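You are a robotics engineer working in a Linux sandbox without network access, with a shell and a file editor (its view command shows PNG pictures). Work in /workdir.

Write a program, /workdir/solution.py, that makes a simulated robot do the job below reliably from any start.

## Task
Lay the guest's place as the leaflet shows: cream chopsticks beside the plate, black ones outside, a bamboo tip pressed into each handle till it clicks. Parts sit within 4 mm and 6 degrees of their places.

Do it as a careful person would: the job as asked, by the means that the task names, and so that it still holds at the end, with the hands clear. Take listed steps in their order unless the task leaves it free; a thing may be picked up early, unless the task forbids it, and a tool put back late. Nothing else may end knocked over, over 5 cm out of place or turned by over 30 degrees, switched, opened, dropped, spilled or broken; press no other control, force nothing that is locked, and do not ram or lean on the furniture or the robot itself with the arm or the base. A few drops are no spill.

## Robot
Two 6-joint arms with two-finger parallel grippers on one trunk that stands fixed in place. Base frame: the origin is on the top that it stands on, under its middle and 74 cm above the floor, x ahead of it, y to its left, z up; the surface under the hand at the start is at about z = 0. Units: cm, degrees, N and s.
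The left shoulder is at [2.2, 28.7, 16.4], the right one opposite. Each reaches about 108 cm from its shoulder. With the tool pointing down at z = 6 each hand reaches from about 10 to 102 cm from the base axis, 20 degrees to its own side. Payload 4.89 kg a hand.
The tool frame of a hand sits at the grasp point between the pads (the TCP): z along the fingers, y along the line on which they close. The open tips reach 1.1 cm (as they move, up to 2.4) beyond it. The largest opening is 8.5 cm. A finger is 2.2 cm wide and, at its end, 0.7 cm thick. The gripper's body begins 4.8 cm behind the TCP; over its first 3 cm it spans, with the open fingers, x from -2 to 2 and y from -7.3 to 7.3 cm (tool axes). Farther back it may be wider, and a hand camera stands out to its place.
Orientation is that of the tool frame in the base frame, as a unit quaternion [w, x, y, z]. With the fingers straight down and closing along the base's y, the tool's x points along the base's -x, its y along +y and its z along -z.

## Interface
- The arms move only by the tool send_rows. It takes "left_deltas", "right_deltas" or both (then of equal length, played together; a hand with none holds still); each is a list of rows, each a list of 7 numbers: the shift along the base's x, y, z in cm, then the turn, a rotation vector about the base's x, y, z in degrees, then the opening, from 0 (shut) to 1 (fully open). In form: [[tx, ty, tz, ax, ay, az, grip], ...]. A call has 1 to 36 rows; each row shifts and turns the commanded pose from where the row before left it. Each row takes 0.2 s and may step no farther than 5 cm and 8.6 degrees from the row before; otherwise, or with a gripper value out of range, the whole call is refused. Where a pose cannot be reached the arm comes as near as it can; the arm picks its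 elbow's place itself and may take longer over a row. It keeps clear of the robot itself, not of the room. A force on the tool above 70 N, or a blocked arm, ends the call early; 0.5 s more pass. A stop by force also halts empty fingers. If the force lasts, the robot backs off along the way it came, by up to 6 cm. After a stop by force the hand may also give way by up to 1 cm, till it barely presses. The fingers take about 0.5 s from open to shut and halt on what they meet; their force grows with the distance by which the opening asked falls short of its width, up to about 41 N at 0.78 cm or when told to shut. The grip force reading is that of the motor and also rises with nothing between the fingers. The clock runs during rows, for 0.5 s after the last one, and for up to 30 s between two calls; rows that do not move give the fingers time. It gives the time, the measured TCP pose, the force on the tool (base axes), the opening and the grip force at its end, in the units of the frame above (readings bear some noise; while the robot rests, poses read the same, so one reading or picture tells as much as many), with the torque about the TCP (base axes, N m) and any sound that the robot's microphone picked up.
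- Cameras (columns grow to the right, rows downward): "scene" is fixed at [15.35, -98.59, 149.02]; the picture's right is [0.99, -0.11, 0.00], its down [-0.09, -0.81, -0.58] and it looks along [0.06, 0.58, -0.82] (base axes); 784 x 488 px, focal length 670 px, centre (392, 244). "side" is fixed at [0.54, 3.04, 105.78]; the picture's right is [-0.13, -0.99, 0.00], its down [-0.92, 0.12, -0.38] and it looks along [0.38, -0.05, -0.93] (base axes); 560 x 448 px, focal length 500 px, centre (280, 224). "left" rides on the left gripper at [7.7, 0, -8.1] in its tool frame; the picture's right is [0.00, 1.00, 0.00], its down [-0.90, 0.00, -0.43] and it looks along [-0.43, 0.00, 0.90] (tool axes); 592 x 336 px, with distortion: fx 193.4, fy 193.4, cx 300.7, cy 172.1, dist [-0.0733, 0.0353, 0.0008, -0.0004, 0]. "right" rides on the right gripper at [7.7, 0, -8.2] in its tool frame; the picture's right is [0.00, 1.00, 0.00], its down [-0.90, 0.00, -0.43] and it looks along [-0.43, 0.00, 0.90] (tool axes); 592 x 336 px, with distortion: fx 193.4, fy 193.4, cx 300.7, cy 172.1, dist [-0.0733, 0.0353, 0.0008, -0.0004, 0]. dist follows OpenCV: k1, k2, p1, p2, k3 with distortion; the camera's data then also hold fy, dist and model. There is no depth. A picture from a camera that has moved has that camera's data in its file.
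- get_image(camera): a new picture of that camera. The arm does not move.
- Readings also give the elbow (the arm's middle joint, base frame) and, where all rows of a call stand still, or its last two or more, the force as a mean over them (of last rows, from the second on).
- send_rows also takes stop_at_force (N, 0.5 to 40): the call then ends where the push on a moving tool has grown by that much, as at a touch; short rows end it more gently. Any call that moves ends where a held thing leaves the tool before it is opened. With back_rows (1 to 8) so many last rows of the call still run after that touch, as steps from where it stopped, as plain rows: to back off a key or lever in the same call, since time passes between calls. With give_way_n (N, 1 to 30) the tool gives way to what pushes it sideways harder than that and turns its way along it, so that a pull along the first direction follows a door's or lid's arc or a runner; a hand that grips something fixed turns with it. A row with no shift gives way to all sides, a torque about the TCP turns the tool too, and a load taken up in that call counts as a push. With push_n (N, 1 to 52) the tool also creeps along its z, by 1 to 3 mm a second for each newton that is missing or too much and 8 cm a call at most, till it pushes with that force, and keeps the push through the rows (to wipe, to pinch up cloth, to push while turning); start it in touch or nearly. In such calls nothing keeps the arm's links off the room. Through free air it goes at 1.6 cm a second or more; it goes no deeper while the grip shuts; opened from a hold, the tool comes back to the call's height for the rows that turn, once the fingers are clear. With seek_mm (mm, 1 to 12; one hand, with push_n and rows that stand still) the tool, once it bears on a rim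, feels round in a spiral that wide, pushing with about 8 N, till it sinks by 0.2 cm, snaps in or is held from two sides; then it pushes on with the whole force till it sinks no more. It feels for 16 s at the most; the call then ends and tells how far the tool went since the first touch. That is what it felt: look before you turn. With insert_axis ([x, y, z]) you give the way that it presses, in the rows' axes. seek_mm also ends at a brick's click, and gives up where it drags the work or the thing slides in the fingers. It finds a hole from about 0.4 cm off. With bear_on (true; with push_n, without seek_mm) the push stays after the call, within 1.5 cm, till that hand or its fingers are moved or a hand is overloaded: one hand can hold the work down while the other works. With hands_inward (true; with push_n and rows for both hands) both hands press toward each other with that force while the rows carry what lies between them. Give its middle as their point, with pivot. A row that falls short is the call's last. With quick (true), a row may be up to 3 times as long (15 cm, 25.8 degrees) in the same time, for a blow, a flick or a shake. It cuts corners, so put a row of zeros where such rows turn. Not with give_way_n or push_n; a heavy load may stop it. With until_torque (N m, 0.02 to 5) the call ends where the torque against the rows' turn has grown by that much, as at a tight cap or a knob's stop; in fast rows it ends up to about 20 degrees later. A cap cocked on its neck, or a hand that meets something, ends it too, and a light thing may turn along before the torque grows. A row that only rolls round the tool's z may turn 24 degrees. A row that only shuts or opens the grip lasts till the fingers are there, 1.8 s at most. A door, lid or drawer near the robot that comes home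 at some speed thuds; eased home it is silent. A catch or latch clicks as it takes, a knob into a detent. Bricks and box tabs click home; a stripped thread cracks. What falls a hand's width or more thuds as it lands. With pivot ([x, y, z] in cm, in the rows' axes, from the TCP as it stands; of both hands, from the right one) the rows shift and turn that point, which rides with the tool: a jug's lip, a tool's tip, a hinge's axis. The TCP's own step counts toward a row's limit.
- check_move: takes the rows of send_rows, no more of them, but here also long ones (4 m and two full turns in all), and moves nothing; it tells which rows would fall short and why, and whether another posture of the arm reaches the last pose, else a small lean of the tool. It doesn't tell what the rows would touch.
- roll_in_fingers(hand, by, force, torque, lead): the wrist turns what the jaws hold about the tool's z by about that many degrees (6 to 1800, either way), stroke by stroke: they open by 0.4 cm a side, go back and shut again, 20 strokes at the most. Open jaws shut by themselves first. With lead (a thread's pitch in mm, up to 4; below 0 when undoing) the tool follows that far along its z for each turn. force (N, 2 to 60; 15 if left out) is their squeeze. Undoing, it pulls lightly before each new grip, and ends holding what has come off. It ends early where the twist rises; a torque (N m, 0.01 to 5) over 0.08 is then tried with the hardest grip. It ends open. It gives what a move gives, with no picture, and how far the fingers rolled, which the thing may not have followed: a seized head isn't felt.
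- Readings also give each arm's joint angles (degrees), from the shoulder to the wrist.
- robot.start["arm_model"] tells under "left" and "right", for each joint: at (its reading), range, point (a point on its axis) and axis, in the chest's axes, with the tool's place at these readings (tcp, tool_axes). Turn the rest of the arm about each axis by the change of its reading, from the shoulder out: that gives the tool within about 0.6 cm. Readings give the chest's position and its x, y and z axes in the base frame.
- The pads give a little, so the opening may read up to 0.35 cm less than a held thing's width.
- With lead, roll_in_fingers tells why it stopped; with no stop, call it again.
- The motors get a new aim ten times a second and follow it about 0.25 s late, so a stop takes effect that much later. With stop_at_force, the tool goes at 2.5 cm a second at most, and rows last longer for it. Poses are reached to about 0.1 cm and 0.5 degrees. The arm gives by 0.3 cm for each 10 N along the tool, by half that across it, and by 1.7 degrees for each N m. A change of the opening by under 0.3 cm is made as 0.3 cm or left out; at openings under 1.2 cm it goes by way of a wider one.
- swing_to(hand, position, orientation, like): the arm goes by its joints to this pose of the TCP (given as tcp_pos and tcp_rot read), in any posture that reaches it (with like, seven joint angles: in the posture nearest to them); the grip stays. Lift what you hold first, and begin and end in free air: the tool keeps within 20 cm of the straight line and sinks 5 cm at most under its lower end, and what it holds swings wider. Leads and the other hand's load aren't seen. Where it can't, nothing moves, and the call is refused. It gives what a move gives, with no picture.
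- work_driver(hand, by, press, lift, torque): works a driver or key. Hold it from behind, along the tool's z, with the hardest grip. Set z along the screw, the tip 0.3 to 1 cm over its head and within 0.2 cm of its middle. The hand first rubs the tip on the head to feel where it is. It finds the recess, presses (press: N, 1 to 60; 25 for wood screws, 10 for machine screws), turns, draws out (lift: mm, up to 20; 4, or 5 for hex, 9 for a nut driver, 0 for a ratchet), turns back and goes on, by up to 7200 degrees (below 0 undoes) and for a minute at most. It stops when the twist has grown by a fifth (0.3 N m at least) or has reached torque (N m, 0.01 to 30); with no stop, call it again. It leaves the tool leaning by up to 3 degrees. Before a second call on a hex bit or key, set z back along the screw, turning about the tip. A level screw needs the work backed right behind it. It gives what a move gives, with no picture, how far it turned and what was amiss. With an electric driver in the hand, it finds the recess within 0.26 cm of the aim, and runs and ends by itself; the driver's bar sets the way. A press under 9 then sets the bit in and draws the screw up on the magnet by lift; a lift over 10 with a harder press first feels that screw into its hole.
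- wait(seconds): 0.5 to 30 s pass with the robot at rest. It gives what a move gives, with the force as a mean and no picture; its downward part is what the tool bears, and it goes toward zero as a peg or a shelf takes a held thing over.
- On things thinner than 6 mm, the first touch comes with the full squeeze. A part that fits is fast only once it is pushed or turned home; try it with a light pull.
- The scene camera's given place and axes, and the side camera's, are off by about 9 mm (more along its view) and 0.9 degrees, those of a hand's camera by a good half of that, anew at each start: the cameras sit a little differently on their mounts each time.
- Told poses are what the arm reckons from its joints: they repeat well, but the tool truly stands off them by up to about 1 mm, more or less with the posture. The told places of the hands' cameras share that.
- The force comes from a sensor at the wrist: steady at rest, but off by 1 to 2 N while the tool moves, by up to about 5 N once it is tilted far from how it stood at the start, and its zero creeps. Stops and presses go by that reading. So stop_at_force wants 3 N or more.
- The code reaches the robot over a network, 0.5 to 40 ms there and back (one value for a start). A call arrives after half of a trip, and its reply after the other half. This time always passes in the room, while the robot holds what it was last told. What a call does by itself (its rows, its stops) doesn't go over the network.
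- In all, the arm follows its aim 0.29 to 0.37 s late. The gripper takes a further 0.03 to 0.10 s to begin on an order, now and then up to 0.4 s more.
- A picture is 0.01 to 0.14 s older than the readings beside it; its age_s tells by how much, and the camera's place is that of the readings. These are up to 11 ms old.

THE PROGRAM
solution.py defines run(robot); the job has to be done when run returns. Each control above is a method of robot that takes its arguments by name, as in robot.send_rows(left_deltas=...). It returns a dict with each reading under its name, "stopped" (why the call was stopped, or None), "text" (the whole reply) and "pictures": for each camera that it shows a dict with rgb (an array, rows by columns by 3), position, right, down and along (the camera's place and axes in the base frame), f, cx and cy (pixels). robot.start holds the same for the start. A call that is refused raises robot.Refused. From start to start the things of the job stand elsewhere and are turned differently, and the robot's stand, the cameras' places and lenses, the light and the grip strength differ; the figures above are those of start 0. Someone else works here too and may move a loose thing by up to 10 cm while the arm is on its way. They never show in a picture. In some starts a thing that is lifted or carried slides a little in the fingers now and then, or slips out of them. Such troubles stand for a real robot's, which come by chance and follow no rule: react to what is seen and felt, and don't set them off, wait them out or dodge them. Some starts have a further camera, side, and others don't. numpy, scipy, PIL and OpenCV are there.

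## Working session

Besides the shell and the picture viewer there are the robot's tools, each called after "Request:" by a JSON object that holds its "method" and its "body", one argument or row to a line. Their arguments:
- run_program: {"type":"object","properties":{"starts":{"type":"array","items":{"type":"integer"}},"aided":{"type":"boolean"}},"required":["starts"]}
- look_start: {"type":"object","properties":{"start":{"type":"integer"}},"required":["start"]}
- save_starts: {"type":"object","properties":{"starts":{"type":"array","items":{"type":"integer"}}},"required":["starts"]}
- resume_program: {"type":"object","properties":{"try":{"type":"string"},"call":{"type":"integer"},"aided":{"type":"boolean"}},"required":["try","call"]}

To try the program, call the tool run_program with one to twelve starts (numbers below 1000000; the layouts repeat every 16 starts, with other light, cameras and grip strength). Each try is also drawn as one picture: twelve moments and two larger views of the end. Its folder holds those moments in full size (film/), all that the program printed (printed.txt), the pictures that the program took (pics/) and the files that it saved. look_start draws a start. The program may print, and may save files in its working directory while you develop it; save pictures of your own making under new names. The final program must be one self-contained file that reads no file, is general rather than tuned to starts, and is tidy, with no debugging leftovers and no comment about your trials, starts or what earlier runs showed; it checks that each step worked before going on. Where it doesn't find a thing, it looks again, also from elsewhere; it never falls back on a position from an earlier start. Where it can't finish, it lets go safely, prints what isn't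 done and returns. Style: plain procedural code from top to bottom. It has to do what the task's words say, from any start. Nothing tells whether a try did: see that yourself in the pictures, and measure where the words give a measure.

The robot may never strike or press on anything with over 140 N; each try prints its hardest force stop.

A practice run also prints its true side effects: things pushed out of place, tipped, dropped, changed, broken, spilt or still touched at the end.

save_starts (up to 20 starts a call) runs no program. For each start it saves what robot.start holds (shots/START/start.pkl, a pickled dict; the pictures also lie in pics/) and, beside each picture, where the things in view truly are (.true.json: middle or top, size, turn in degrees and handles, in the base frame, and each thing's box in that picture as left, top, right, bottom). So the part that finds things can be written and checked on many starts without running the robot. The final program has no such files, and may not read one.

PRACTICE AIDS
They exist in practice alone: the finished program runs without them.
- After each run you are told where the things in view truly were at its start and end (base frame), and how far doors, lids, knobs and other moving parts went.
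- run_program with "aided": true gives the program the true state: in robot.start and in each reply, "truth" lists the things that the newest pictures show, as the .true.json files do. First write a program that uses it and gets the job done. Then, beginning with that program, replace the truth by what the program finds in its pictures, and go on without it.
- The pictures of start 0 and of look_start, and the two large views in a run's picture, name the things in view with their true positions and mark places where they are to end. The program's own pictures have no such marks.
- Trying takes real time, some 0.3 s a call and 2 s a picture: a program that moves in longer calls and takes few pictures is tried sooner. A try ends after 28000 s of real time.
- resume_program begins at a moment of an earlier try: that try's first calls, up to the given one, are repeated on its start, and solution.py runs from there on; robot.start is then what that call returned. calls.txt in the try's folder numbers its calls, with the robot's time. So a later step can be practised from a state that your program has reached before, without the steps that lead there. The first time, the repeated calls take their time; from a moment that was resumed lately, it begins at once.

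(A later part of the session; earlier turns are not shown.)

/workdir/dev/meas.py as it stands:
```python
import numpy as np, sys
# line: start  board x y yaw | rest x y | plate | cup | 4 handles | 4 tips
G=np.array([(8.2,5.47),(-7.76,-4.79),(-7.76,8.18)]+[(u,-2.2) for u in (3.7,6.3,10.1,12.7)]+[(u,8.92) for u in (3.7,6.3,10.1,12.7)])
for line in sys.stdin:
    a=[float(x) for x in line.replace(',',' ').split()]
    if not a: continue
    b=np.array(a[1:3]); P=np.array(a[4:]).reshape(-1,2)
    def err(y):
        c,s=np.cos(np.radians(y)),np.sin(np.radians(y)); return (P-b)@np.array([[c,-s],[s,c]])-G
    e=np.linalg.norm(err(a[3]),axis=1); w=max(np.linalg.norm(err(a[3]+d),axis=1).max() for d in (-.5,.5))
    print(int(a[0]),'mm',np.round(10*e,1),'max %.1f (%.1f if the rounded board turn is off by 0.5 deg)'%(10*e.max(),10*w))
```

Request:
{"method": "run_program", "body": {
  "starts": [216,217,218,219,220,221,222,223,227,243]
}}

```text
start 216: the program ran to its end; ended at 647 s after 457 calls; force stops 0; side effects: none; picture: runs/041_start216/film.png
truly, at the start (base frame, cm): lacquer place board middle [32.6, 3.7, 0.7], turned -88.0 degrees; chopstick rest middle [23.8, 43.0, 1.4], turned -90.0 degrees; bone plate middle [40.8, 39.7, 1.7], turned -90.0 degrees; handleless cup middle [28.6, 32.0, 3.1], turned -90.0 degrees; cream chopstick handle middle [26.9, -21.6, 2.2], turned -93.0 degrees; cream chopstick handle middle [26.7, -26.6, 2.2], turned -93.0 degrees; black chopstick handle middle [26.5, -31.6, 2.2], turned -93.0 degrees; black chopstick handle middle [26.2, -36.6, 2.2], turned -93.0 degrees; bamboo tip middle [42.0, -22.4, 2.0], turned -93.0 degrees; bamboo tip middle [41.8, -27.4, 2.0], turned -93.0 degrees; bamboo tip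 middle [41.5, -32.3, 2.0], turned -93.0 degrees; bamboo tip middle [41.3, -37.4, 2.0], turned -93.0 degrees; place setting leaflet middle [59.7, 2.0, 13.3], turned -92.0 degrees; china tray middle [34.8, 39.8, 0.7], turned -90.0 degrees; chopstick tray middle [32.5, -29.4, 1.1], turned -93.0 degrees
truly, at the end (base frame, cm): lacquer place board middle [32.6, 3.9, 0.7], turned -89.0 degrees; chopstick rest middle [38.3, -4.2, 1.9], turned -88.0 degrees; bone plate middle [27.8, 11.6, 2.2], turned 40.0 degrees; handleless cup middle [40.6, 11.8, 3.6], turned -86.0 degrees; cream chopstick handle middle [30.5, 0.1, 2.0], turned -89.0 degrees; cream chopstick handle middle [30.7, -2.5, 2.0], turned -89.0 degrees; black chopstick handle middle [30.6, -6.2, 2.0], turned -89.0 degrees; black chopstick handle middle [30.7, -8.9, 2.0], turned -89.0 degrees; bamboo tip middle [41.6, 0.3, 2.8], turned -87.0 degrees; bamboo tip middle [41.8, -2.3, 2.8], turned -87.0 degrees; bamboo tip middle [41.7, -6.1, 2.7], turned -91.0 degrees; bamboo tip middle [41.8, -8.7, 2.8], turned -88.0 degrees; china tray middle [34.8, 39.8, 0.7], turned -90.0 degrees; red napkin middle [51.5, -83.9, 2.3], its own corners [[47.6, -81.2, 0.1], [51.3, -93.6, 0.1], [55.8, -82.3, 3.9], [54.8, -72.1, 0.4]], 18% lying open; chopstick tray middle [32.5, -29.4, 1.1], turned -93.0 degrees
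The place is laid.
calls {'send_rows': 257, 'check_move': 124, 'get_image': 76} real 1472 cpu 42

start 217: the program ran to its end; ended at 633 s after 439 calls; force stops 0; side effects: none; picture: runs/041_start217/film.png
truly, at the start (base frame, cm): lacquer place board middle [32.6, 8.5, 0.7], turned -90.0 degrees; chopstick rest middle [23.6, 48.5, 1.4], turned -96.0 degrees; bone plate middle [40.2, 43.5, 1.7], turned -96.0 degrees; handleless cup middle [27.2, 37.0, 3.1], turned -96.0 degrees; cream chopstick handle middle [25.0, -16.4, 2.2], turned -93.0 degrees; cream chopstick handle middle [24.8, -21.4, 2.2], turned -93.0 degrees; black chopstick handle middle [24.5, -26.4, 2.2], turned -93.0 degrees; black chopstick handle middle [24.3, -31.4, 2.2], turned -93.0 degrees; bamboo tip middle [40.1, -17.2, 2.0], turned -93.0 degrees; bamboo tip middle [39.9, -22.2, 2.0], turned -93.0 degrees; bamboo tip middle [39.6, -27.1, 2.0], turned -93.0 degrees; bamboo tip middle [39.4, -32.2, 2.0], turned -93.0 degrees; place setting leaflet middle [59.2, 3.3, 13.3], turned -87.0 degrees; chopstick tray middle [30.6, -24.2, 1.1], turned -93.0 degrees; china tray middle [34.2, 44.1, 0.7], turned -96.0 degrees
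truly, at the end (base frame, cm): lacquer place board middle [32.6, 8.5, 0.7], turned -90.0 degrees; chopstick rest middle [38.1, 0.3, 1.9], turned -90.0 degrees; bone plate middle [27.8, 16.3, 2.2], turned -151.0 degrees; handleless cup middle [40.7, 16.3, 3.6], turned -100.0 degrees; cream chopstick handle middle [30.5, 4.8, 2.0], turned -90.0 degrees; cream chopstick handle middle [30.4, 2.2, 2.0], turned -90.0 degrees; black chopstick handle middle [30.5, -1.6, 2.0], turned -90.0 degrees; black chopstick handle middle [30.5, -4.2, 2.0], turned -90.0 degrees; bamboo tip middle [41.6, 4.9, 2.8], turned -89.0 degrees; bamboo tip middle [41.5, 2.3, 2.8], turned -88.0 degrees; bamboo tip middle [41.6, -1.6, 2.8], turned -91.0 degrees; bamboo tip middle [41.6, -4.2, 2.8], turned -88.0 degrees; china tray middle [34.2, 44.1, 0.7], turned -96.0 degrees; red napkin middle [51.5, -78.9, 2.3], its own corners [[47.6, -76.2, 0.1], [51.3, -88.6, 0.1], [55.8, -77.3, 3.9], [54.8, -67.1, 0.4]], 18% lying open
The place is laid.
calls {'send_rows': 244, 'check_move': 122, 'get_image': 73} real 1363 cpu 39

start 218: the program ran to its end; ended at 685 s after 463 calls; force stops 0; side effects: none; picture: runs/041_start218/film.png
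truly, at the start (base frame, cm): lacquer place board middle [35.1, -1.6, 0.7], turned -95.0 degrees; chopstick rest middle [24.6, 35.2, 1.4], turned -91.0 degrees; bone plate middle [41.5, 31.6, 1.7], turned -91.0 degrees; handleless cup middle [29.2, 24.1, 3.1], turned -91.0 degrees; cream chopstick handle middle [32.1, -26.0, 2.2], turned -90.0 degrees; cream chopstick handle middle [32.1, -31.0, 2.2], turned -90.0 degrees; black chopstick handle middle [32.1, -36.0, 2.2], turned -90.0 degrees; black chopstick handle middle [32.1, -41.0, 2.2], turned -90.0 degrees; bamboo tip middle [47.3, -26.0, 2.0], turned -90.0 degrees; bamboo tip middle [47.3, -31.0, 2.0], turned -90.0 degrees; bamboo tip middle [47.3, -36.0, 2.0], turned -90.0 degrees; bamboo tip middle [47.3, -41.0, 2.0], turned -90.0 degrees; place setting leaflet middle [66.4, 1.4, 13.3], turned -89.0 degrees; chopstick tray middle [38.1, -33.5, 1.1], turned -90.0 degrees; china tray middle [35.5, 31.7, 0.7], turned -91.0 degrees
truly, at the end (base frame, cm): lacquer place board middle [35.1, -1.4, 0.7], turned -95.0 degrees; chopstick rest middle [39.9, -10.0, 1.9], turned -95.0 degrees; bone plate middle [30.8, 6.8, 2.2], turned -30.0 degrees; handleless cup middle [43.8, 5.6, 3.6], turned -98.0 degrees; cream chopstick handle middle [32.6, -4.9, 2.0], turned -95.0 degrees; cream chopstick handle middle [32.4, -7.5, 2.0], turned -95.0 degrees; black chopstick handle middle [32.0, -11.3, 2.0], turned -95.0 degrees; black chopstick handle middle [31.9, -13.9, 2.0], turned -95.0 degrees; bamboo tip middle [43.7, -5.8, 2.8], turned -93.0 degrees; bamboo tip middle [43.5, -8.4, 2.8], turned -93.0 degrees; bamboo tip middle [43.1, -12.2, 2.8], turned -97.0 degrees; bamboo tip middle [43.0, -14.8, 2.8],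 turned -93.0 degrees; china tray middle [35.5, 31.7, 0.7], turned -91.0 degrees; chopstick tray middle [38.1, -33.5, 1.1], turned -90.0 degrees
The place is laid.
calls {'send_rows': 259, 'check_move': 126, 'get_image': 78} real 1560 cpu 46

start 219: the program ran to its end; ended at 714 s after 498 calls; force stops 0; side effects: none; picture: runs/041_start219/film.png
truly, at the start (base frame, cm): lacquer place board middle [32.3, 3.3, 0.7], turned -89.0 degrees; chopstick rest middle [23.7, 41.2, 1.4], turned -83.0 degrees; bone plate middle [40.9, 40.1, 1.7], turned -83.0 degrees; handleless cup middle [29.8, 30.9, 3.1], turned -83.0 degrees; cream chopstick handle middle [27.2, -21.0, 2.2], turned -90.0 degrees; cream chopstick handle middle [27.2, -26.0, 2.2], turned -90.0 degrees; black chopstick handle middle [27.2, -31.0, 2.2], turned -90.0 degrees; black chopstick handle middle [27.2, -36.0, 2.2], turned -90.0 degrees; bamboo tip middle [42.3, -21.0, 2.0], turned -90.0 degrees; bamboo tip middle [42.3, -26.0, 2.0], turned -90.0 degrees; bamboo tip middle [42.3, -30.9, 2.0], turned -90.0 degrees; bamboo tip middle [42.3, -36.0, 2.0], turned -90.0 degrees; place setting leaflet middle [61.3, -0.3, 13.3], turned -91.0 degrees; china tray middle [35.0, 39.4, 0.7], turned -83.0 degrees; chopstick tray middle [33.1, -28.5, 1.1], turned -90.0 degrees
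truly, at the end (base frame, cm): lacquer place board middle [32.4, 3.1, 0.7], turned -89.0 degrees; chopstick rest middle [38.1, -4.9, 1.9], turned -89.0 degrees; bone plate middle [27.4, 10.8, 2.2], turned -16.0 degrees; handleless cup middle [40.3, 11.1, 3.6], turned -81.0 degrees; cream chopstick handle middle [30.2, -0.5, 2.0], turned -89.0 degrees; cream chopstick handle middle [30.3, -3.2, 2.0], turned -89.0 degrees; black chopstick handle middle [30.4, -7.0, 2.0], turned -89.0 degrees; black chopstick handle middle [30.5, -9.6, 2.0], turned -89.0 degrees; bamboo tip middle [41.3, -0.3, 2.8], turned -88.0 degrees; bamboo tip middle [41.4, -2.9, 2.8], turned -87.0 degrees; bamboo tip middle [41.5, -6.8, 2.8], turned -91.0 degrees; bamboo tip middle [41.6, -9.4, 2.8], turned -87.0 degrees; china tray middle [35.0, 39.4, 0.7], turned -83.0 degrees; red napkin middle [51.5, -83.8, 2.3], its own corners [[47.6, -81.2, 0.1], [51.3, -93.6, 0.1], [55.9, -82.3, 3.9], [54.9, -72.1, 0.4]], 18% lying open; chopstick tray middle [33.1, -28.5, 1.1], turned -90.0 degrees
The place is laid.
calls {'send_rows': 283, 'check_move': 132, 'get_image': 83} real 1514 cpu 44

start 220: the program ran to its end; ended at 685 s after 511 calls; force stops 0; side effects: none; picture: runs/041_start220/film.png
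truly, at the start (base frame, cm): lacquer place board middle [32.2, 3.4, 0.7], turned -90.0 degrees; chopstick rest middle [19.8, 43.7, 1.4], turned -91.0 degrees; bone plate middle [36.7, 40.2, 1.7], turned -91.0 degrees; handleless cup middle [24.4, 32.6, 3.1], turned -91.0 degrees; cream chopstick handle middle [24.5, -22.0, 2.2], turned -88.0 degrees; cream chopstick handle middle [24.7, -27.0, 2.2], turned -88.0 degrees; black chopstick handle middle [24.9, -32.0, 2.2], turned -88.0 degrees; black chopstick handle middle [25.0, -37.0, 2.2], turned -88.0 degrees; bamboo tip middle [39.6, -21.6, 2.0], turned -88.0 degrees; bamboo tip middle [39.8, -26.6, 2.0], turned -88.0 degrees; bamboo tip middle [40.0, -31.5, 2.0], turned -88.0 degrees; bamboo tip middle [40.1, -36.6, 2.0], turned -88.0 degrees; place setting leaflet middle [59.0, -2.0, 13.3], turned -87.0 degrees; chopstick tray middle [30.7, -29.3, 1.1], turned -88.0 degrees
truly, at the end (base frame, cm): lacquer place board middle [32.2, 3.4, 0.7], turned -90.0 degrees; chopstick rest middle [37.7, -4.9, 1.9], turned -91.0 degrees; bone plate middle [27.3, 11.2, 2.2], turned 54.0 degrees; handleless cup middle [40.3, 11.0, 3.6], turned -87.0 degrees; cream chopstick handle middle [29.9, -0.3, 2.0], turned -91.0 degrees; cream chopstick handle middle [30.0, -2.9, 2.0], turned -91.0 degrees; black chopstick handle middle [29.9, -6.7, 2.0], turned -90.0 degrees; black chopstick handle middle [29.9, -9.4, 2.0], turned -90.0 degrees; bamboo tip middle [41.0, -0.4, 2.7], turned -89.0 degrees; bamboo tip middle [41.1, -3.0, 2.8], turned -89.0 degrees; bamboo tip middle [41.0, -6.8, 2.8], turned -92.0 degrees; bamboo tip middle [41.0, -9.4, 2.8], turned -89.0 degrees; china tray middle [30.7, 40.3, 0.7], turned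 -91.0 degrees; red napkin middle [51.5, -83.8, 2.3], its own corners [[47.6, -81.2, 0.1], [51.3, -93.6, 0.1], [55.9, -82.3, 3.9], [54.9, -72.1, 0.4]], 18% lying open; chopstick tray middle [30.7, -29.3, 1.1], turned -88.0 degrees
Setback: no hand can take the chopstick rest.
The place is laid.
calls {'send_rows': 274, 'check_move': 150, 'get_image': 87} real 1504 cpu 45

start 221: the program ran to its end; ended at 706 s after 532 calls; force stops 0; side effects: none; picture: runs/041_start221/film.png
truly, at the start (base frame, cm): lacquer place board middle [32.6, 3.5, 0.7], turned -90.0 degrees; chopstick rest middle [19.5, 38.9, 1.4], turned -89.0 degrees; bone plate middle [36.6, 36.1, 1.7], turned -89.0 degrees; handleless cup middle [24.6, 28.0, 3.1], turned -89.0 degrees; cream chopstick handle middle [27.1, -21.0, 2.2], turned -90.0 degrees; cream chopstick handle middle [27.1, -26.0, 2.2], turned -90.0 degrees; black chopstick handle middle [27.1, -31.0, 2.2], turned -90.0 degrees; black chopstick handle middle [27.1, -36.0, 2.2], turned -90.0 degrees; bamboo tip middle [42.3, -21.0, 2.0], turned -90.0 degrees; bamboo tip middle [42.3, -26.0, 2.0], turned -90.0 degrees; bamboo tip middle [42.3, -31.0, 2.0], turned -90.0 degrees; bamboo tip middle [42.3, -36.0, 2.0], turned -90.0 degrees; place setting leaflet middle [59.5, 4.3, 13.3], turned -90.0 degrees; china tray middle [30.6, 36.0, 0.7], turned -89.0 degrees; chopstick tray middle [33.1, -28.5, 1.1], turned -90.0 degrees
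truly, at the end (base frame, cm): lacquer place board middle [32.6, 3.5, 0.7], turned -90.0 degrees; chopstick rest middle [38.1, -4.7, 1.9], turned -90.0 degrees; bone plate middle [27.7, 11.2, 2.2], turned 137.0 degrees; handleless cup middle [40.7, 11.2, 3.6], turned -90.0 degrees; cream chopstick handle middle [30.4, -0.2, 2.0], turned -90.0 degrees; cream chopstick handle middle [30.4, -2.8, 2.0], turned -90.0 degrees; black chopstick handle middle [30.5, -6.6, 2.0], turned -90.0 degrees; black chopstick handle middle [30.4, -9.2, 2.0], turned -90.0 degrees; bamboo tip middle [41.5, -0.2, 2.8], turned -88.0 degrees; bamboo tip middle [41.6, -2.9, 2.8], turned -89.0 degrees; bamboo tip middle [41.6, -6.6, 2.8], turned -91.0 degrees; bamboo tip middle [41.6, -9.2, 2.8], turned -89.0 degrees; china tray middle [30.6, 36.0, 0.7], turned -89.0 degrees; red napkin middle [51.5, -83.9, 2.3], its own corners [[47.6, -81.2, 0.1], [51.3, -93.6, 0.1], [55.8, -82.3, 3.9], [54.8, -72.1, 0.4]], 18% lying open; chopstick tray middle [33.1, -28.6, 1.1], turned -90.0 degrees
The place is laid.
calls {'send_rows': 272, 'check_move': 181, 'get_image': 79} real 1589 cpu 42

start 222: the program ran to its end; ended at 787 s after 516 calls; force stops 0; side effects: none; picture: runs/041_start222/film.png
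truly, at the start (base frame, cm): lacquer place board middle [30.5, -1.2, 0.7], turned 86.0 degrees; chopstick rest middle [25.5, 36.5, 1.4], turned -88.0 degrees; bone plate middle [42.6, 33.9, 1.7], turned -88.0 degrees; handleless cup middle [30.7, 25.7, 3.1], turned -88.0 degrees; cream chopstick handle middle [32.2, -26.0, 2.2], turned -90.0 degrees; cream chopstick handle middle [32.2, -31.0, 2.2], turned -90.0 degrees; black chopstick handle middle [32.2, -36.0, 2.2], turned -90.0 degrees; black chopstick handle middle [32.2, -41.0, 2.2], turned -90.0 degrees; bamboo tip middle [47.3, -26.0, 2.0], turned -90.0 degrees; bamboo tip middle [47.3, -31.0, 2.0], turned -90.0 degrees; bamboo tip middle [47.3, -35.9, 2.0], turned -90.0 degrees; bamboo tip middle [47.3, -41.0, 2.0], turned -90.0 degrees; place setting leaflet middle [66.0, -0.9, 13.3], turned -90.0 degrees; chopstick tray middle [38.1, -33.5, 1.1], turned -90.0 degrees; china tray middle [36.6, 33.7, 0.7], turned -88.0 degrees
truly, at the end (base frame, cm): lacquer place board middle [30.6, -1.2, 0.7], turned 86.0 degrees; chopstick rest middle [25.8, 7.4, 1.9], turned -94.0 degrees; bone plate middle [34.8, -9.3, 2.2], turned 60.0 degrees; handleless cup middle [21.7, -8.4, 3.6], turned -88.0 degrees; cream chopstick handle middle [33.2, 2.3, 2.0], turned 86.0 degrees; cream chopstick handle middle [33.3, 5.0, 2.0], turned 86.0 degrees; black chopstick handle middle [33.7, 8.8, 2.0], turned 86.0 degrees; black chopstick handle middle [33.9, 11.3, 2.0], turned 86.0 degrees; bamboo tip middle [22.1, 3.1, 2.8], turned 84.0 degrees; bamboo tip middle [22.2, 5.7, 2.8], turned 88.0 degrees; bamboo tip middle [22.6, 9.6, 2.8], turned 84.0 degrees; bamboo tip middle [22.8, 12.2, 2.8], turned 87.0 degrees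; china tray middle [36.6, 33.7, 0.7], turned -88.0 degrees; chopstick tray middle [38.1, -33.4, 1.1], turned -90.0 degrees
The place is laid.
calls {'send_rows': 276, 'check_move': 161, 'get_image': 79} real 1642 cpu 47

start 223: the program ran to its end; ended at 641 s after 494 calls; force stops 0; side effects: none; picture: runs/041_start223/film.png
truly, at the start (base frame, cm): lacquer place board middle [32.9, 4.4, 0.7], turned -88.0 degrees; chopstick rest middle [23.2, 43.2, 1.4], turned -96.0 degrees; bone plate middle [39.8, 38.2, 1.7], turned -96.0 degrees; handleless cup middle [26.9, 31.8, 3.1], turned -96.0 degrees; cream chopstick handle middle [24.4, -22.3, 2.2], turned -86.0 degrees; cream chopstick handle middle [24.8, -27.3, 2.2], turned -86.0 degrees; black chopstick handle middle [25.1, -32.3, 2.2], turned -86.0 degrees; black chopstick handle middle [25.4, -37.3, 2.2], turned -86.0 degrees; bamboo tip middle [39.5, -21.4, 2.0], turned -86.0 degrees; bamboo tip middle [39.8, -26.3, 2.0], turned -86.0 degrees; bamboo tip middle [40.2, -31.2, 2.0], turned -86.0 degrees; bamboo tip middle [40.5, -36.3, 2.0], turned -86.0 degrees; place setting leaflet middle [60.7, -0.3, 13.3], turned -90.0 degrees; chopstick tray middle [30.9, -29.4, 1.1], turned -86.0 degrees
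truly, at the end (base frame, cm): lacquer place board middle [32.9, 4.3, 0.7], turned -88.0 degrees; chopstick rest middle [38.6, -3.8, 1.9], turned -89.0 degrees; bone plate middle [27.9, 11.8, 2.2], turned -26.0 degrees; handleless cup middle [40.7, 12.4, 3.6], turned -93.0 degrees; cream chopstick handle middle [30.7, 0.5, 2.0], turned -89.0 degrees; cream chopstick handle middle [30.9, -2.1, 2.0], turned -88.0 degrees; black chopstick handle middle [30.9, -5.9, 2.0], turned -89.0 degrees; black chopstick handle middle [31.0, -8.5, 2.0], turned -89.0 degrees; bamboo tip middle [41.9, 0.8, 2.8], turned -87.0 degrees; bamboo tip middle [42.0, -1.8, 2.8], turned -87.0 degrees; bamboo tip middle [42.1, -5.6, 2.8], turned -90.0 degrees; bamboo tip middle [42.1, -8.2, 2.8], turned -87.0 degrees; china tray middle [33.8, 38.9, 0.7], turned -96.0 degrees; red napkin middle [51.5, -83.9, 2.3], its own corners [[47.6, -81.2, 0.1], [51.3, -93.6, 0.1], [55.8, -82.3, 3.9], [54.8, -72.1, 0.4]], 18% lying open; chopstick tray middle [30.9, -29.3, 1.1], turned -86.0 degrees
The place is laid.
calls {'send_rows': 247, 'check_move': 172, 'get_image': 75} real 1444 cpu 41

start 227: the program ran to its end; ended at 696 s after 479 calls; force stops 0; side effects: none; picture: runs/041_start227/film.png
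truly, at the start (base frame, cm): lacquer place board middle [32.2, 3.7, 0.7], turned -91.0 degrees; chopstick rest middle [24.0, 40.5, 1.4], turned -84.0 degrees; bone plate middle [41.2, 39.0, 1.7], turned -84.0 degrees; handleless cup middle [29.8, 30.1, 3.1], turned -84.0 degrees; cream chopstick handle middle [24.8, -21.6, 2.2], turned -90.0 degrees; cream chopstick handle middle [24.9, -26.6, 2.2], turned -90.0 degrees; black chopstick handle middle [24.9, -31.6, 2.2], turned -90.0 degrees; black chopstick handle middle [24.9, -36.6, 2.2], turned -90.0 degrees; bamboo tip middle [39.9, -21.6, 2.0], turned -89.0 degrees; bamboo tip middle [40.0, -26.6, 2.0], turned -89.0 degrees; bamboo tip middle [40.0, -31.5, 2.0], turned -90.0 degrees; bamboo tip middle [40.0, -36.6, 2.0], turned -89.0 degrees; place setting leaflet middle [60.8, -0.1, 13.3], turned -89.0 degrees; chopstick tray middle [30.8, -29.1, 1.1], turned -90.0 degrees; china tray middle [35.2, 38.4, 0.7], turned -84.0 degrees
truly, at the end (base frame, cm): lacquer place board middle [32.2, 3.8, 0.7], turned -92.0 degrees; chopstick rest middle [37.5, -4.6, 1.9], turned -92.0 degrees; bone plate middle [27.7, 11.7, 2.2], turned -20.0 degrees; handleless cup middle [40.5, 11.4, 3.6], turned -84.0 degrees; cream chopstick handle middle [29.9, 0.2, 2.0], turned -92.0 degrees; cream chopstick handle middle [29.7, -2.4, 2.0], turned -92.0 degrees; black chopstick handle middle [29.6, -6.1, 2.0], turned -93.0 degrees; black chopstick handle middle [29.6, -8.8, 2.0], turned -92.0 degrees; bamboo tip middle [41.0, -0.1, 2.8], turned -90.0 degrees; bamboo tip middle [40.8, -2.7, 2.7], turned -90.0 degrees; bamboo tip middle [40.8, -6.6, 2.8], turned -94.0 degrees; bamboo tip middle [40.7, -9.2, 2.8], turned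 -90.0 degrees; china tray middle [35.2, 38.4, 0.7], turned -84.0 degrees; red napkin middle [51.5, -83.8, 2.3], its own corners [[47.6, -81.2, 0.1], [51.3, -93.6, 0.1], [55.9, -82.3, 3.9], [54.9, -72.1, 0.4]], 18% lying open; chopstick tray middle [30.8, -29.1, 1.1], turned -90.0 degrees
The place is laid.
calls {'send_rows': 269, 'check_move': 130, 'get_image': 80} real 1507 cpu 42

start 243: the program ran to its end; ended at 714 s after 493 calls; force stops 0; side effects: none; picture: runs/041_start243/film.png
truly, at the start (base frame, cm): lacquer place board middle [32.2, 3.7, 0.7], turned -91.0 degrees; chopstick rest middle [24.0, 40.5, 1.4], turned -84.0 degrees; bone plate middle [41.2, 39.0, 1.7], turned -84.0 degrees; handleless cup middle [29.8, 30.1, 3.1], turned -84.0 degrees; cream chopstick handle middle [24.8, -21.6, 2.2], turned -90.0 degrees; cream chopstick handle middle [24.9, -26.6, 2.2], turned -90.0 degrees; black chopstick handle middle [24.9, -31.6, 2.2], turned -90.0 degrees; black chopstick handle middle [24.9, -36.6, 2.2], turned -90.0 degrees; bamboo tip middle [39.9, -21.6, 2.0], turned -89.0 degrees; bamboo tip middle [40.0, -26.6, 2.0], turned -89.0 degrees; bamboo tip middle [40.0, -31.5, 2.0], turned -90.0 degrees; bamboo tip middle [40.0, -36.6, 2.0], turned -89.0 degrees; place setting leaflet middle [60.8, -0.1, 13.3], turned -89.0 degrees; china tray middle [35.2, 38.4, 0.7], turned -84.0 degrees; chopstick tray middle [30.8, -29.1, 1.1], turned -90.0 degrees
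truly, at the end (base frame, cm): lacquer place board middle [32.2, 3.7, 0.7], turned -91.0 degrees; chopstick rest middle [37.6, -4.6, 1.9], turned -91.0 degrees; bone plate middle [27.6, 11.7, 2.2], turned -18.0 degrees; handleless cup middle [40.6, 11.3, 3.6], turned -88.0 degrees; cream chopstick handle middle [30.1, 0.1, 2.0], turned -91.0 degrees; cream chopstick handle middle [29.9, -2.5, 2.0], turned -91.0 degrees; black chopstick handle middle [29.8, -6.4, 2.0], turned -92.0 degrees; black chopstick handle middle [29.6, -9.0, 2.0], turned -92.0 degrees; bamboo tip middle [41.2, -0.2, 2.8], turned -90.0 degrees; bamboo tip middle [41.0, -2.8, 2.8], turned -90.0 degrees; bamboo tip middle [40.9, -6.7, 2.8], turned -93.0 degrees; bamboo tip middle [40.7, -9.3, 2.7], turned -90.0 degrees; china tray middle [35.2, 38.4, 0.7], turned -84.0 degrees; red napkin middle [51.5, -83.8, 2.3], its own corners [[47.6, -81.2, 0.1], [51.3, -93.6, 0.1], [55.9, -82.3, 3.9], [54.9, -72.1, 0.4]], 18% lying open; chopstick tray middle [30.8, -29.0, 1.1], turned -90.0 degrees
The place is laid.
calls {'send_rows': 274, 'check_move': 134, 'get_image': 85} real 1507 cpu 41
```

```bash
cd /workdir/dev; python3 meas.py <<'E' | cut -c1-75
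216 32.6 3.9 -89 38.3 -4.2 27.8 11.6 40.6 11.8 30.5 0.1 30.7 -2.5 30.6 -6.2 30.7 -8.9 41.6 0.3 41.8 -2.3 41.7 -6.1 41.8 -8.7
217 32.6 8.5 -90 38.1 0.3 27.8 16.3 40.7 16.3 30.5 4.8 30.4 2.2 30.5 -1.6 30.5 -4.2 41.6 4.9 41.5 2.3 41.6 -1.6 41.6 -4.2
218 35.1 -1.4 -95 39.9 -10.0 30.8 6.8 43.8 5.6 32.6 -4.9 32.4 -7.5 32.0 -11.3 31.9 -13.9 43.7 -5.8 43.5 -8.4 43.1 -12.2 43.0 -14.8
219 32.4 3.1 -89 38.1 -4.9 27.4 10.8 40.3 11.1 30.2 -0.5 30.3 -3.2 30.4 -7.0 30.5 -9.6 41.3 -0.3 41.4 -2.9 41.5 -6.8 41.6 -9.4
220 32.2 3.4 -90 37.7 -4.9 27.3 11.2 40.3 11.0 29.9 -0.3 30.0 -2.9 29.9 -6.7 29.9 -9.4 41.0 -0.4 41.1 -3.0 41.0 -6.8 41.0 -9.4
221 32.6 3.5 -90 38.1 -4.7 27.7 11.2 40.7 11.2 30.4 -0.2 30.4 -2.8 30.5 -6.6 30.4 -9.2 41.5 -0.2 41.6 -2.9 41.6 -6.6 41.6 -9.2
222 30.6 -1.2 86 25.8 7.4 34.8 -9.3 21.7 -8.4 33.2 2.3 33.3 5.0 33.7 8.8 33.9 11.3 22.1 3.1 22.2 5.7 22.6 9.6 22.8 12.2
223 32.9 4.3 -88 38.6 -3.8 27.9 11.8 40.7 12.4 30.7 0.5 30.9 -2.1 30.9 -5.9 31.0 -8.5 41.9 0.8 42.0 -1.8 42.1 -5.6 42.1 -8.2
227 32.2 3.8 -92 37.5 -4.6 27.7 11.7 40.5 11.4 29.9 0.2 29.7 -2.4 29.6 -6.1 29.6 -8.8 41.0 -0.1 40.8 -2.7 40.8 -6.6 40.7 -9.2
243 32.2 3.7 -91 37.6 -4.6 27.6 11.7 40.6 11.3 30.1 0.1 29.9 -2.5 29.8 -6.4 29.6 -9.0 41.2 -0.2 41.0 -2.8 40.9 -6.7 40.7 -9.3
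E
cat sumlog.sh; ./sumlog.sh "041_*" | cut -c1-220 | head -60
```

```text
216 mm [0.9 1.3 0.4 0.7 2.  0.4 1.  0.6 1.8 0.6 0.8] max 2.0 (2.6 if the ro
217 mm [0.3 0.4 0.9 1.  0.  1.  1.  1.3 1.  0.8 0.8] max 1.3 (2.1 if the ro
218 mm [0.8 2.1 1.3 0.2 0.4 0.4 1.1 0.7 0.8 0.4 1.2] max 2.1 (2.8 if the ro
219 mm [1.4 0.8 1.7 1.5 0.4 0.4 0.9 1.7 1.5 0.4 0.7] max 1.7 (2.7 if the ro
220 mm [1.  1.2 1.8 1.  0.  1.  1.4 1.6 1.  1.6 1.6] max 1.8 (2.9 if the ro
221 mm [0.3 1.3 1.  0.  0.  1.  0.  0.2 1.3 0.8 0.8] max 1.3 (2.1 if the ro
222 mm [0.9 0.4 2.  1.5 1.  2.2 2.2 1.4 0.6 2.2 2.4] max 2.4 (3.7 if the ro
223 mm [1.1 1.1 1.2 1.3 0.3 1.6 1.5 1.2 1.2 1.4 2. ] max 2.0 (3.3 if the ro
227 mm [1.2 0.3 2.  0.3 0.8 1.3 0.4 1.1 1.4 0.4 0.3] max 2.0 (2.9 if the ro
243 mm [0.7 1.7 0.9 1.8 0.6 0.5 1.8 1.5 0.5 1.5 2.5] max 2.5 (3.8 if the ro
#!/bin/bash
# condensed log of runs
for d in /workdir/runs/$1; do echo "## $(basename $d)"; python3 - $d/log.txt <<'P'
import sys,re
out=''
for l in open(sys.argv[1]):
    if l.startswith('== survey'): out+='\n S%s:'%l.split()[-1]
    elif l.startswith('=='): w=l.split(); out+=' |'+(w[1][0]+':'+w[2][:5]+(w[4] if w[3]=='handle' else w[3] if w[2]=='tip' else ''))
    elif l.startswith('     inspect'):
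        m=re.search(r'(True|False) \[(.*?)\]',l); a=[float(x) for x in m[2].split()]
        if m[1]=='False' or max(map(abs,a))>0.15: out+=' %s(%.2f,%.2f)'%(m[1][0],*a)
    elif l.startswith('!! Setback'): out+=' '+l.strip()
    elif 'sight FAILED' in l: out+=' nosight'
    elif '>>' in l and 'snap' in l: out+=' snap'
    elif '>>' in l and ('seek' in l or 'sank' in l or 'sunk' in l): out+=' seek'
    elif '>>' in l and not l.split(' : ')[1].startswith('stopped in row') : out+=' {%s}'%l.split(' : ')[1][:70].strip()
    elif '>>' in l and 'touch' not in l: out+=' {%s}'%l.split(' : ')[1][:90].strip()
print(out)
P
done
## 041_start216

 S9.5: |l:chops {the right tool went since the first touch: [-0.12, 0.06, -0.41] [-5.5} |l:cream1 F(-0.04,-0.23) |l:cream2 |l:black3 |l:black4 |j:tip1 snap |j:tip2 snap |j:tip3 snap |j:tip4 snap |l:cup |l:plate
 S618.0:
## 041_start217

 S10.3: |l:chops |l:cream1 |l:cream2 |l:black3 |l:black4 |j:tip1 snap |j:tip2 snap |j:tip3 snap |j:tip4 snap |l:cup |l:plate
 S602.3:
## 041_start218

 S9.8: |l:chops {the right tool went since the first touch: [0.02, 0.36, -0.41] [-3.9 -} |l:cream1 |l:cream2 F(-0.05,0.24) |l:black3 |l:black4 T(0.16,0.02) |j:tip1 snap |j:tip2 snap |j:tip3 snap |j:tip4 snap |l:cup |l:pl
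 S655.2: T(0.03,0.16)
## 041_start219

 S10.2: |l:chops {the right tool went since the first touch: [0.21, -0.26, -0.01] [0.7 6} |l:cream1 |l:cream2 |l:black3 |l:black4 |j:tip1 snap F(-0.01,-0.21) |l:cream1 F(-0.02,0.29) |j:tip2 snap |j:tip3 snap |j:tip4 snap
 S684.0:
## 041_start220

 S8.8: |l:chops !! Setback: no hand can take the chopstick rest.
 S114.1: |m:chops |l:chops |l:cream1 |l:cream2 |l:black3 |l:black4 |j:tip1 snap |j:tip2 snap |j:tip3 snap |j:tip4 snap |l:cup |l:plate
 S655.6:
## 041_start221

 S8.9: |l:chops |l:cream1 |l:cream2 |l:black3 |l:black4 |j:tip1 snap F(-0.01,0.29) |l:cream1 |j:tip2 snap |j:tip3 snap |j:tip4 snap |l:cup |l:plate F(0.05,-0.25)
 S675.4:
## 041_start222

 S9.0: |l:chops {the right tool went since the first touch: [0.19, -0.15, -0.03] [-0.9} T(-0.17,0.02) |l:cream1 |l:cream2 F(0.11,0.23) |l:black3 |l:black4 |j:tip1 snap |j:tip2 snap |j:tip3 snap |j:tip4 snap |l:cup F(0.18
 S757.0:
## 041_start223

 S9.7: |l:chops {the right tool went since the first touch: [-0.16, -0.2, -0.4] [4.9 4.} |l:cream1 |l:cream2 |l:black3 |l:black4 |j:tip1 snap |j:tip2 snap |j:tip3 snap |j:tip4 snap |l:cup T(0.05,-0.16) |l:plate
 S610.8: T(0.01,-0.21) T(0.02,-0.18) T(0.18,0.01)
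## 041_start227

 S9.0: |l:chops {the right tool went since the first touch: [-0.08, 0.03, -0.45] [-0.9} |l:cream1 |l:cream2 |l:black3 |l:black4 |j:tip1 snap |j:tip2 snap F(0.02,0.20) |l:cream2 |j:tip3 snap |j:tip4 snap |l:cup F(0.09,-0.
 S666.4: T(0.18,0.03)
## 041_start243

 S9.5: |l:chops |l:cream1 F(0.04,-0.23) |l:cream2 F(0.02,-0.24) |l:black3 |l:black4 |j:tip1 snap |j:tip2 snap |j:tip3 snap |j:tip4 snap |l:cup |l:plate
 S684.1: T(0.04,0.19)
```

```bash
cd /workdir/runs; for s in 219 222 223 216; do echo "## $s"; awk '/== lay chop/{f=1} /== lay cream/{f=0} f' 041_start$s/log.txt | grep -v "miss\|unreach\|\[v0" | cut -c1-200; done
```

```text
## 219
== lay chopstick rest [23.62 41.22  1.4  96.9   0.  ] t 75.0
   plan ('right', array([ -1.08,   0.  ,   2.32, 180.  ,  25.  ,   0.  ]), 180)
     sight rest moved [ 0.   -0.08  0.    0.2   0.  ] err None clar [1.05]
     feel right ['take'] asked 4.02 went 3.95 aside [0.   0.02 0.01] False [ 0.4 -0.3  0.6]
     sight rest moved [-0.02 -0.03  0.   -0.55  0.  ] err None clar [1.23]
  >> 134.7 right set_down carry lay : stopped in row 18 (right hand): touch [ 0.2 -0.3 -0.8] 2.2
     feel right ['set_down'] asked 2.71 went 1.62 aside [-0.06  0.01 -0.  ] True [ 0.2 -0.3 -0.8]
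  >> 152.1 right carry lay : the right tool went since the first touch: [0.21, -0.26, -0.01] [0.7 6.5 5.8] 2.2
     sight rest moved [-0.01  0.09  0.   -0.3   0.  ] err None clar [1.35]
     inspect chopstick rest True [ 0.04 -0.01] board err None true []
## 222
== lay chopstick rest [25.5  36.47  1.4  92.26  0.  ] t 74.2
   plan ('right', array([ -1.08,   0.  ,   2.32, 180.  ,  25.  ,   0.  ]), 0)
     sight rest moved [-0.02 -0.07  0.    0.02  0.  ] err None clar [1.23]
     feel right ['take'] asked 4.03 went 3.89 aside [0.11 0.03 0.01] False [ 0.9  0.4 -0.3]
     sight rest moved [-0.06 -0.15 -0.   -0.34  0.  ] err None clar [1.2]
  >> 132.4 right set_down carry lay : stopped in row 19 (right hand): touch [ 1.2  0.3 -1. ] 2.21
     feel right ['set_down'] asked 2.70 went 1.54 aside [-0.04 -0.05 -0.  ] True [ 1.2  0.3 -1. ]
  >> 149.9 right carry lay : the right tool went since the first touch: [0.19, -0.15, -0.03] [-0.9  5.5  7.1] 2.21
     sight rest moved [0.04 0.14 0.   0.35 0.  ] err None clar [1.41]
     inspect chopstick rest True [-0.17  0.02] board err None true []
## 223
== lay chopstick rest [23.32 43.2   1.4  83.98  0.  ] t 74.4
   plan ('right', array([ -1.08,   0.  ,   2.32, 180.  ,  25.  ,   0.  ]), 180)
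     sight rest moved [-0.01  0.11  0.   -0.11  0.  ] err None clar [1.1]
     feel right ['take'] asked 4.05 went 4.14 aside [0.05 0.01 0.01] False [ 1.4  0.2 -0.1]
     sight rest moved [-0.   -0.08  0.    0.09  0.  ] err None clar [1.37]
  >> 133.7 right set_down carry lay : stopped in row 18 (right hand): touch [1.5 0.9 0.2] 2.2
     feel right ['set_down'] asked 2.66 went 1.53 aside [-0.02 -0.01 -0.  ] True [1.5 0.9 0.2]
  >> 150.9 right carry lay : the right tool went since the first touch: [-0.16, -0.2, -0.4] [4.9 4.2 2.9] 2.2
     sight rest moved [0.04 0.03 0.   0.6  0.  ] err None clar [1.46]
     inspect chopstick rest True [ 0.03 -0.05] board err None true []
## 216
== lay chopstick rest [23.92 43.04  1.4  89.8   0.  ] t 73.5
   plan ('right', array([ -1.08,   0.  ,   2.32, 180.  ,  25.  ,   0.  ]), 180)
     sight rest moved [-0.01 -0.05  0.   -0.1   0.  ] err None clar [1.02]
     feel right ['take'] asked 4.01 went 3.98 aside [0.01 0.07 0.03] False [ 0.  -0.6  0.3]
     sight rest moved [-0.05 -0.04 -0.    0.56  0.  ] err None clar [1.48]
  >> 133.0 right set_down carry lay : stopped in row 19 (right hand): touch [-0.1 -0.6  1. ] 2.21
     feel right ['set_down'] asked 2.72 went 1.59 aside [-0.    0.03 -0.  ] True [-0.1 -0.6  1. ]
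  >> 150.2 right carry lay : the right tool went since the first touch: [-0.12, 0.06, -0.41] [-5.5  4.1  7.5] 2.21
     sight rest moved [ 0.03  0.1   0.   -1.    0.  ] err None clar [1.45]
     inspect chopstick rest True [-0.05 -0.07] board err None true []
```

```bash
cd /workdir/runs; ls -d 0[23]* | cut -c1-3 | uniq -c | tr '\n' ' '; echo; for r in 029 030 031 032 033 036 037 038; do d=$(ls -d ${r}_* | head -1); echo "## $d: $(ls -d ${r}_* | wc -l)"; head -c 330 $d/printed.txt; echo; done; ls /workdir/dev/x*.py; cat /workdir/dev/x50.py
```

```text
     12 020       4 021       1 022       4 023       8 024       1 025       8 026       1 027       8 028       1 029       1 030       1 031       1 032       8 033       8 034      10 035       1 036       1 037       4 038       8 039 
## 029_start12: 1
^^^^^^^^^^^^^^^^^^^
  File "solution.py", line 221, in go
    stopped = any(send(job, hand, rows[k:k + 36], **options) for k in range(0, len(rows), 36))
  File "solution.py", line 221, in <genexpr>
    stopped = any(send(job, hand, rows[k:k + 36], **options) for k in range(0, len(rows), 36))
                  ~~~~^^^^^^^^^^^^^^^
## 030_start12: 1
Traceback (most recent call last):
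  File "solution.py", line 1368, in run
    try: _run(spy)
         ~~~~^^^^^
  File "solution.py", line 1407, in _run
    go(job, 'left', np.array(parked, float))
    ~~^^^^^^^^^^^^^^^^^^^^^^^^^^^^^^^^^^^^^^
  File "solution.py", line 1331, in go
    try: _go(job, hand, *poses, **o)
         ~
## 031_start12: 1
^^^^^^^^
  File "solution.py", line 127, in carried
    return pose_of(to_base(end, to_thing(start, pose[:3])), thing_axes(end) @ thing_axes(start).T @ tool_axes(pose))
                   ~~~~~~~^^^^^^^^^^^^^^^^^^^^^^^^^^^^^^^^
  File "solution.py", line 110, in to_base
    return np.asarray(points, float) @ thing_axes(place).T 
## 032_start12: 1
calls {'get_image': 10, 'send_rows': 16, 'check_move': 97} real 69 cpu 1

## 033_start16: 8
drops {'chopstick rest': 0.41, 'cream handle 1': 0.68, 'tip 2': 0.25}
Setback: the chopstick rest has slipped.
Setback: not found: chopstick rest.
Setback: not found: chopstick rest.
Setback: not found: chopstick rest.
Setback: not found: chopstick rest.
Setback: not found: chopstick rest.
Setback: the chopstick rest does not se
## 036_start9: 1
21 46 83 [None, ('right', [-7.4, 180.0, 45.0])]
21 46 96 [('right', [-4.3, 180.0, 25.0])]
19.5 46 83 [None, None]
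19.5 46 96 [None, ('right', [-6.4, 180.0, 25.0])]
21 49 83 [None, None]
21 49 96 [('right', [-4.3, 180.0, 25.0])]
19.5 49 83 [None, None]
19.5 49 96 [None, ('right', [-7.4, 180.0, 45.0])]
18.5 49 83 [None, None]
18.5
## 037_start9: 1
21 46 83 [('right', [-1.1, 175.4, 24.6, -11.0])]
21 46 96 [('right', [-4.3, 180.0, 25.0, 0.0])]
19.5 46 83 [None, ('right', [-4.4, 171.8, 23.7, -19.7])]
19.5 46 96 [('right', [-4.3, 175.4, 24.6, -11.0])]
21 49 83 [('right', [-1.1, 175.4, 24.6, -11.0])]
21 49 96 [('right', [-1.1, 175.4, 24.6, -11.0])]
19.5 49 83 [('right', [-1.2,
## 038_start12: 4
forced 3.2 18
forced 3.2 18
Setback: no hand can take the chopstick rest.
forced 3.2 18
errors [ 0.07 22.27 19.76 25.69 23.14 21.21 18.61 14.83 12.25 26.84 30.6 ]
calls {'send_rows': 72, 'check_move': 49, 'get_image': 37} real 508 cpu 41

/workdir/dev/x1.py
/workdir/dev/x2.py
/workdir/dev/x3.py
/workdir/dev/x4.py
/workdir/dev/x47.py
/workdir/dev/x50.py
/workdir/dev/xbase.py

_grasps = grasps
def grasps(kind, exact):
    if kind != 'rest' or exact: return _grasps(kind, exact)
    y = _JOB[0].parts[0].place[1]
    along, roll = (0, 18) if y > 46 else (3.2, 18) if y > 43 else (3.2, 10) if y > 38 else (0, 10)
    gs = [pinch(along * sign, 0.35 - roll / 80, 25, yaw, roll * side) for side in (1, -1) for sign, yaw in ((1, 0), (-1, 180))]
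    print('forced', along, roll)
    return [g for g in gs if -tool_axes(carried(g, ORIGIN, _JOB[0].parts[0].place))[0, 2] > 0]
def work(job):
    let_go(job); survey(job)
    rest = job.parts[0]; rest.setbacks = 1
    make_room(job, rest); lay(job, rest); let_go(job)
    raise Stop
```

```bash
cd /workdir/dev; cat sim.py; cat inj.py
```

```text
"""planner-only dry run over the layouts"""
from dv import *
import dv, kin, traceback, multiprocessing as mp
G=vars(dv); L=pickle.load(open('layouts.pkl','rb'))
def arm(h,p): return kin.ik(h,p[:3],tool_axes(p))
def ok(job,h,p,others):
    r=arm(h,p)
    if r is None or kin.selfgap(r[1])[0]<0.3: return False
    return others is None or kin.gap(r[1],others[1])[0]>0.5
def reachable(job,*legs):
    at=dict(job.aim)
    for h,path in legs:
        o=arm(other(h),at[other(h)])
        for p in path:
            p=unwound(h,p)
            for k in (0.25,0.5,0.75,1):
                if not ok(job,h,at[h]+(p-at[h])*k,o): return False
            at[h]=p
    return True
def go(job,h,*poses,**o):
    if not reachable(job,(h,poses)): job.notes.append(f'go? {h} {sys._getframe(1).f_code.co_name} {poses[-1].round()}')
    job.aim[h]=unwound(h,poses[-1]); job.moves+=1
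def feel(job,h,shift,force,step=0.1):
    if sys._getframe(1).f_code.co_name=='set_down': shift=shift+0.7*UP
    job.aim[h]=moved(job.aim[h],shift*(0.6 if sys._getframe(1).f_code.co_name in('enter','press_home') and force<30 else 1)); job.heard_click=True; return False
def set_jaws(job,h,w): job.grip[h]=w/JAWS
def reading(job,h,n):
    if n=='width': return GRIPPED[job.load[h].part.kind] if job.load[h] else job.grip[h]*JAWS
    return np.zeros(3)
G.update(reachable=reachable,go=go,feel=feel,set_jaws=set_jaws,reading=reading,measured_pose=lambda job,h:job.aim[h].copy(),
  look=lambda job,h:SimpleNamespace(hand=h),sight=lambda v,k,p,s:p.copy(),sight_board=lambda *a:None,fit_board=lambda *a:None,clarity=lambda *a:1,facing=lambda *a:1)
def new_job(n,rng=None):
    T=L[n if n<16 else (1,7,14,2,6,10)[n%6]]; job=SimpleNamespace(reply={'text':''},parts=list_parts(),covered=set(),aim={'left':np.array([38.,14,35,0,0,0]),'right':np.array([38.,-30,35,0,0,0])},grip=dict.fromkeys(HANDS,1.0),load=dict.fromkeys(HANDS),mount=dict.fromkeys(HANDS),notes=[],moves=0,close_ups=[])
    job.board=[tplace(t) for t in T if kind_of(t['name'])=='board'][0]
    if n>=16:
        rng=np.random.default_rng(n); job.board[0]=rng.uniform(29.5,33); job.board[1]+=rng.uniform(-1,1); job.board[3]=(n*37)%360-180
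    lf=[t for t in T if 'leaflet' in t['name']][0]; yaw=lf['yaw']+90
    foot=np.r_[(np.array(lf['centre'])-FOOT*heading(yaw))[:2],0,yaw,0]; foot[:3]+=heading(yaw+90)*(job.board[1]-foot[1])
    G['find_leaflet']=lambda v,b:foot; note_fixtures(job,None)
    for k in SHAPES:
        ps=sorted((tplace(t) for t in T if kind_of(t['name'])==k),key=lambda p:np.hypot(*(p-job.board)[:2]))
        for part,p in zip([q for q in job.parts if q.kind==k],ps): part.place=np.r_[p[:4],0]
    return job
FOOT=9.4
def one(n):
    job=new_job(n); out=[]
    for name in ('plan_carry','plan_joining'):
        f=PL[name]
        def w(job,part,*a,f=f):
            GR=tip_grasps(part) if part.kind=='tip' else 0; R=r=f(job,part,*a); s=''
            if part.kind=='tip': s='' if r[0] is part.mate.goal else '*%.0f'%(r[0][3]+job.board[3]); r=r[1:]
            out.append(f'{part.kind[0]}{r[0][0].upper()}{[np.allclose(g,r[1]) for g in (GR if part.kind=='tip' else grasps(part.kind,False))].index(True)}'+(f'/{r[-1][4]:.0f}' if np.ndim(r[2]) else '')+s); return R
        G[name]=w
    try:
        for part in job.parts:
            (G['join'] if part.kind=='tip' else G['lay'])(job,part); part.done=True
        let_go(job); park(job,'right'); set_jaws(job,'left',JAWS)
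        for part in job.parts:
            if part.kind!='tip': inspect(job,'left',part,1)
        for h in HANDS: park(job,h)
    except Setback as e: out.append(f'FAIL {part.name}: {e} '+' '.join(f.name for f in traceback.extract_tb(e.__traceback__)))
    return f'{n} h{wrap(job.board[3]+90):.0f}: '+' '.join(out)+' '+str(job.notes[:3])
PL={k:G[k] for k in ('plan_carry','plan_joining')}
if __name__=='__main__':
    with mp.Pool(2) as p:
        for r in p.imap(one,[int(a) for a in sys.argv[1:]] or range(16)): print(r)

# ---- injected slips (development only)
ROUNDS = 10
_go2, _take2, _DROPS, _RNG = go, take, {}, [None]
_run2 = run
def go(job, hand, *poses, **o):
    load = job.load[hand]
    if load and load.part.name in _DROPS and o.get('step') == 2.0 and 'let_go' not in _stack(6):
        frac = _DROPS.pop(load.part.name)
        ps = [unwound(hand, p) for p in poses]
        rows = rows_through(job.aim[hand], ps, 0.0, 2.0, 5.0); k = min(int(frac * len(rows)), len(rows) - 1)
        for j in range(k, min(k + 2, len(rows))): rows[j][6] = min(1.0, (GRIPPED[load.part.kind] + 1.0) / JAWS)
        log('== DROP', load.part.name, frac, 'row', k, len(rows))
        for j in range(0, len(rows), 36): send(job, hand, rows[j:j + 36])
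        job.aim[hand] = measured_pose(job, hand)
        log('   width', reading(job, hand, 'width'))
        return
    return _go2(job, hand, *poses, **o)
def run(robot):
    rng = np.random.default_rng(int(robot.start['pictures']['scene']['rgb'][::7, ::7].astype(int).sum()))
    names = [p.name for p in list_parts()]
    for group in (names[:1] + names[9:], names[1:5], names[5:9]):
        _DROPS[str(rng.choice(group))] = round(float(rng.uniform(0.05, 0.9)), 2)
    print('drops', _DROPS)
    _run2(robot)
_grasps, _SKIP = grasps, [0]
def grasps(kind, exact):
    g = _grasps(kind, exact)
    return g[_SKIP[0]:] + g[:_SKIP[0]] if kind == 'rest' and not _JOB[0].parts[0].setbacks else g
_run3 = run
def run(robot):
    _SKIP[0] = (4, 8, 10)[int(robot.start['pictures']['scene']['rgb'][::5, ::5].astype(int).sum()) % 3]
    _run3(robot)
```

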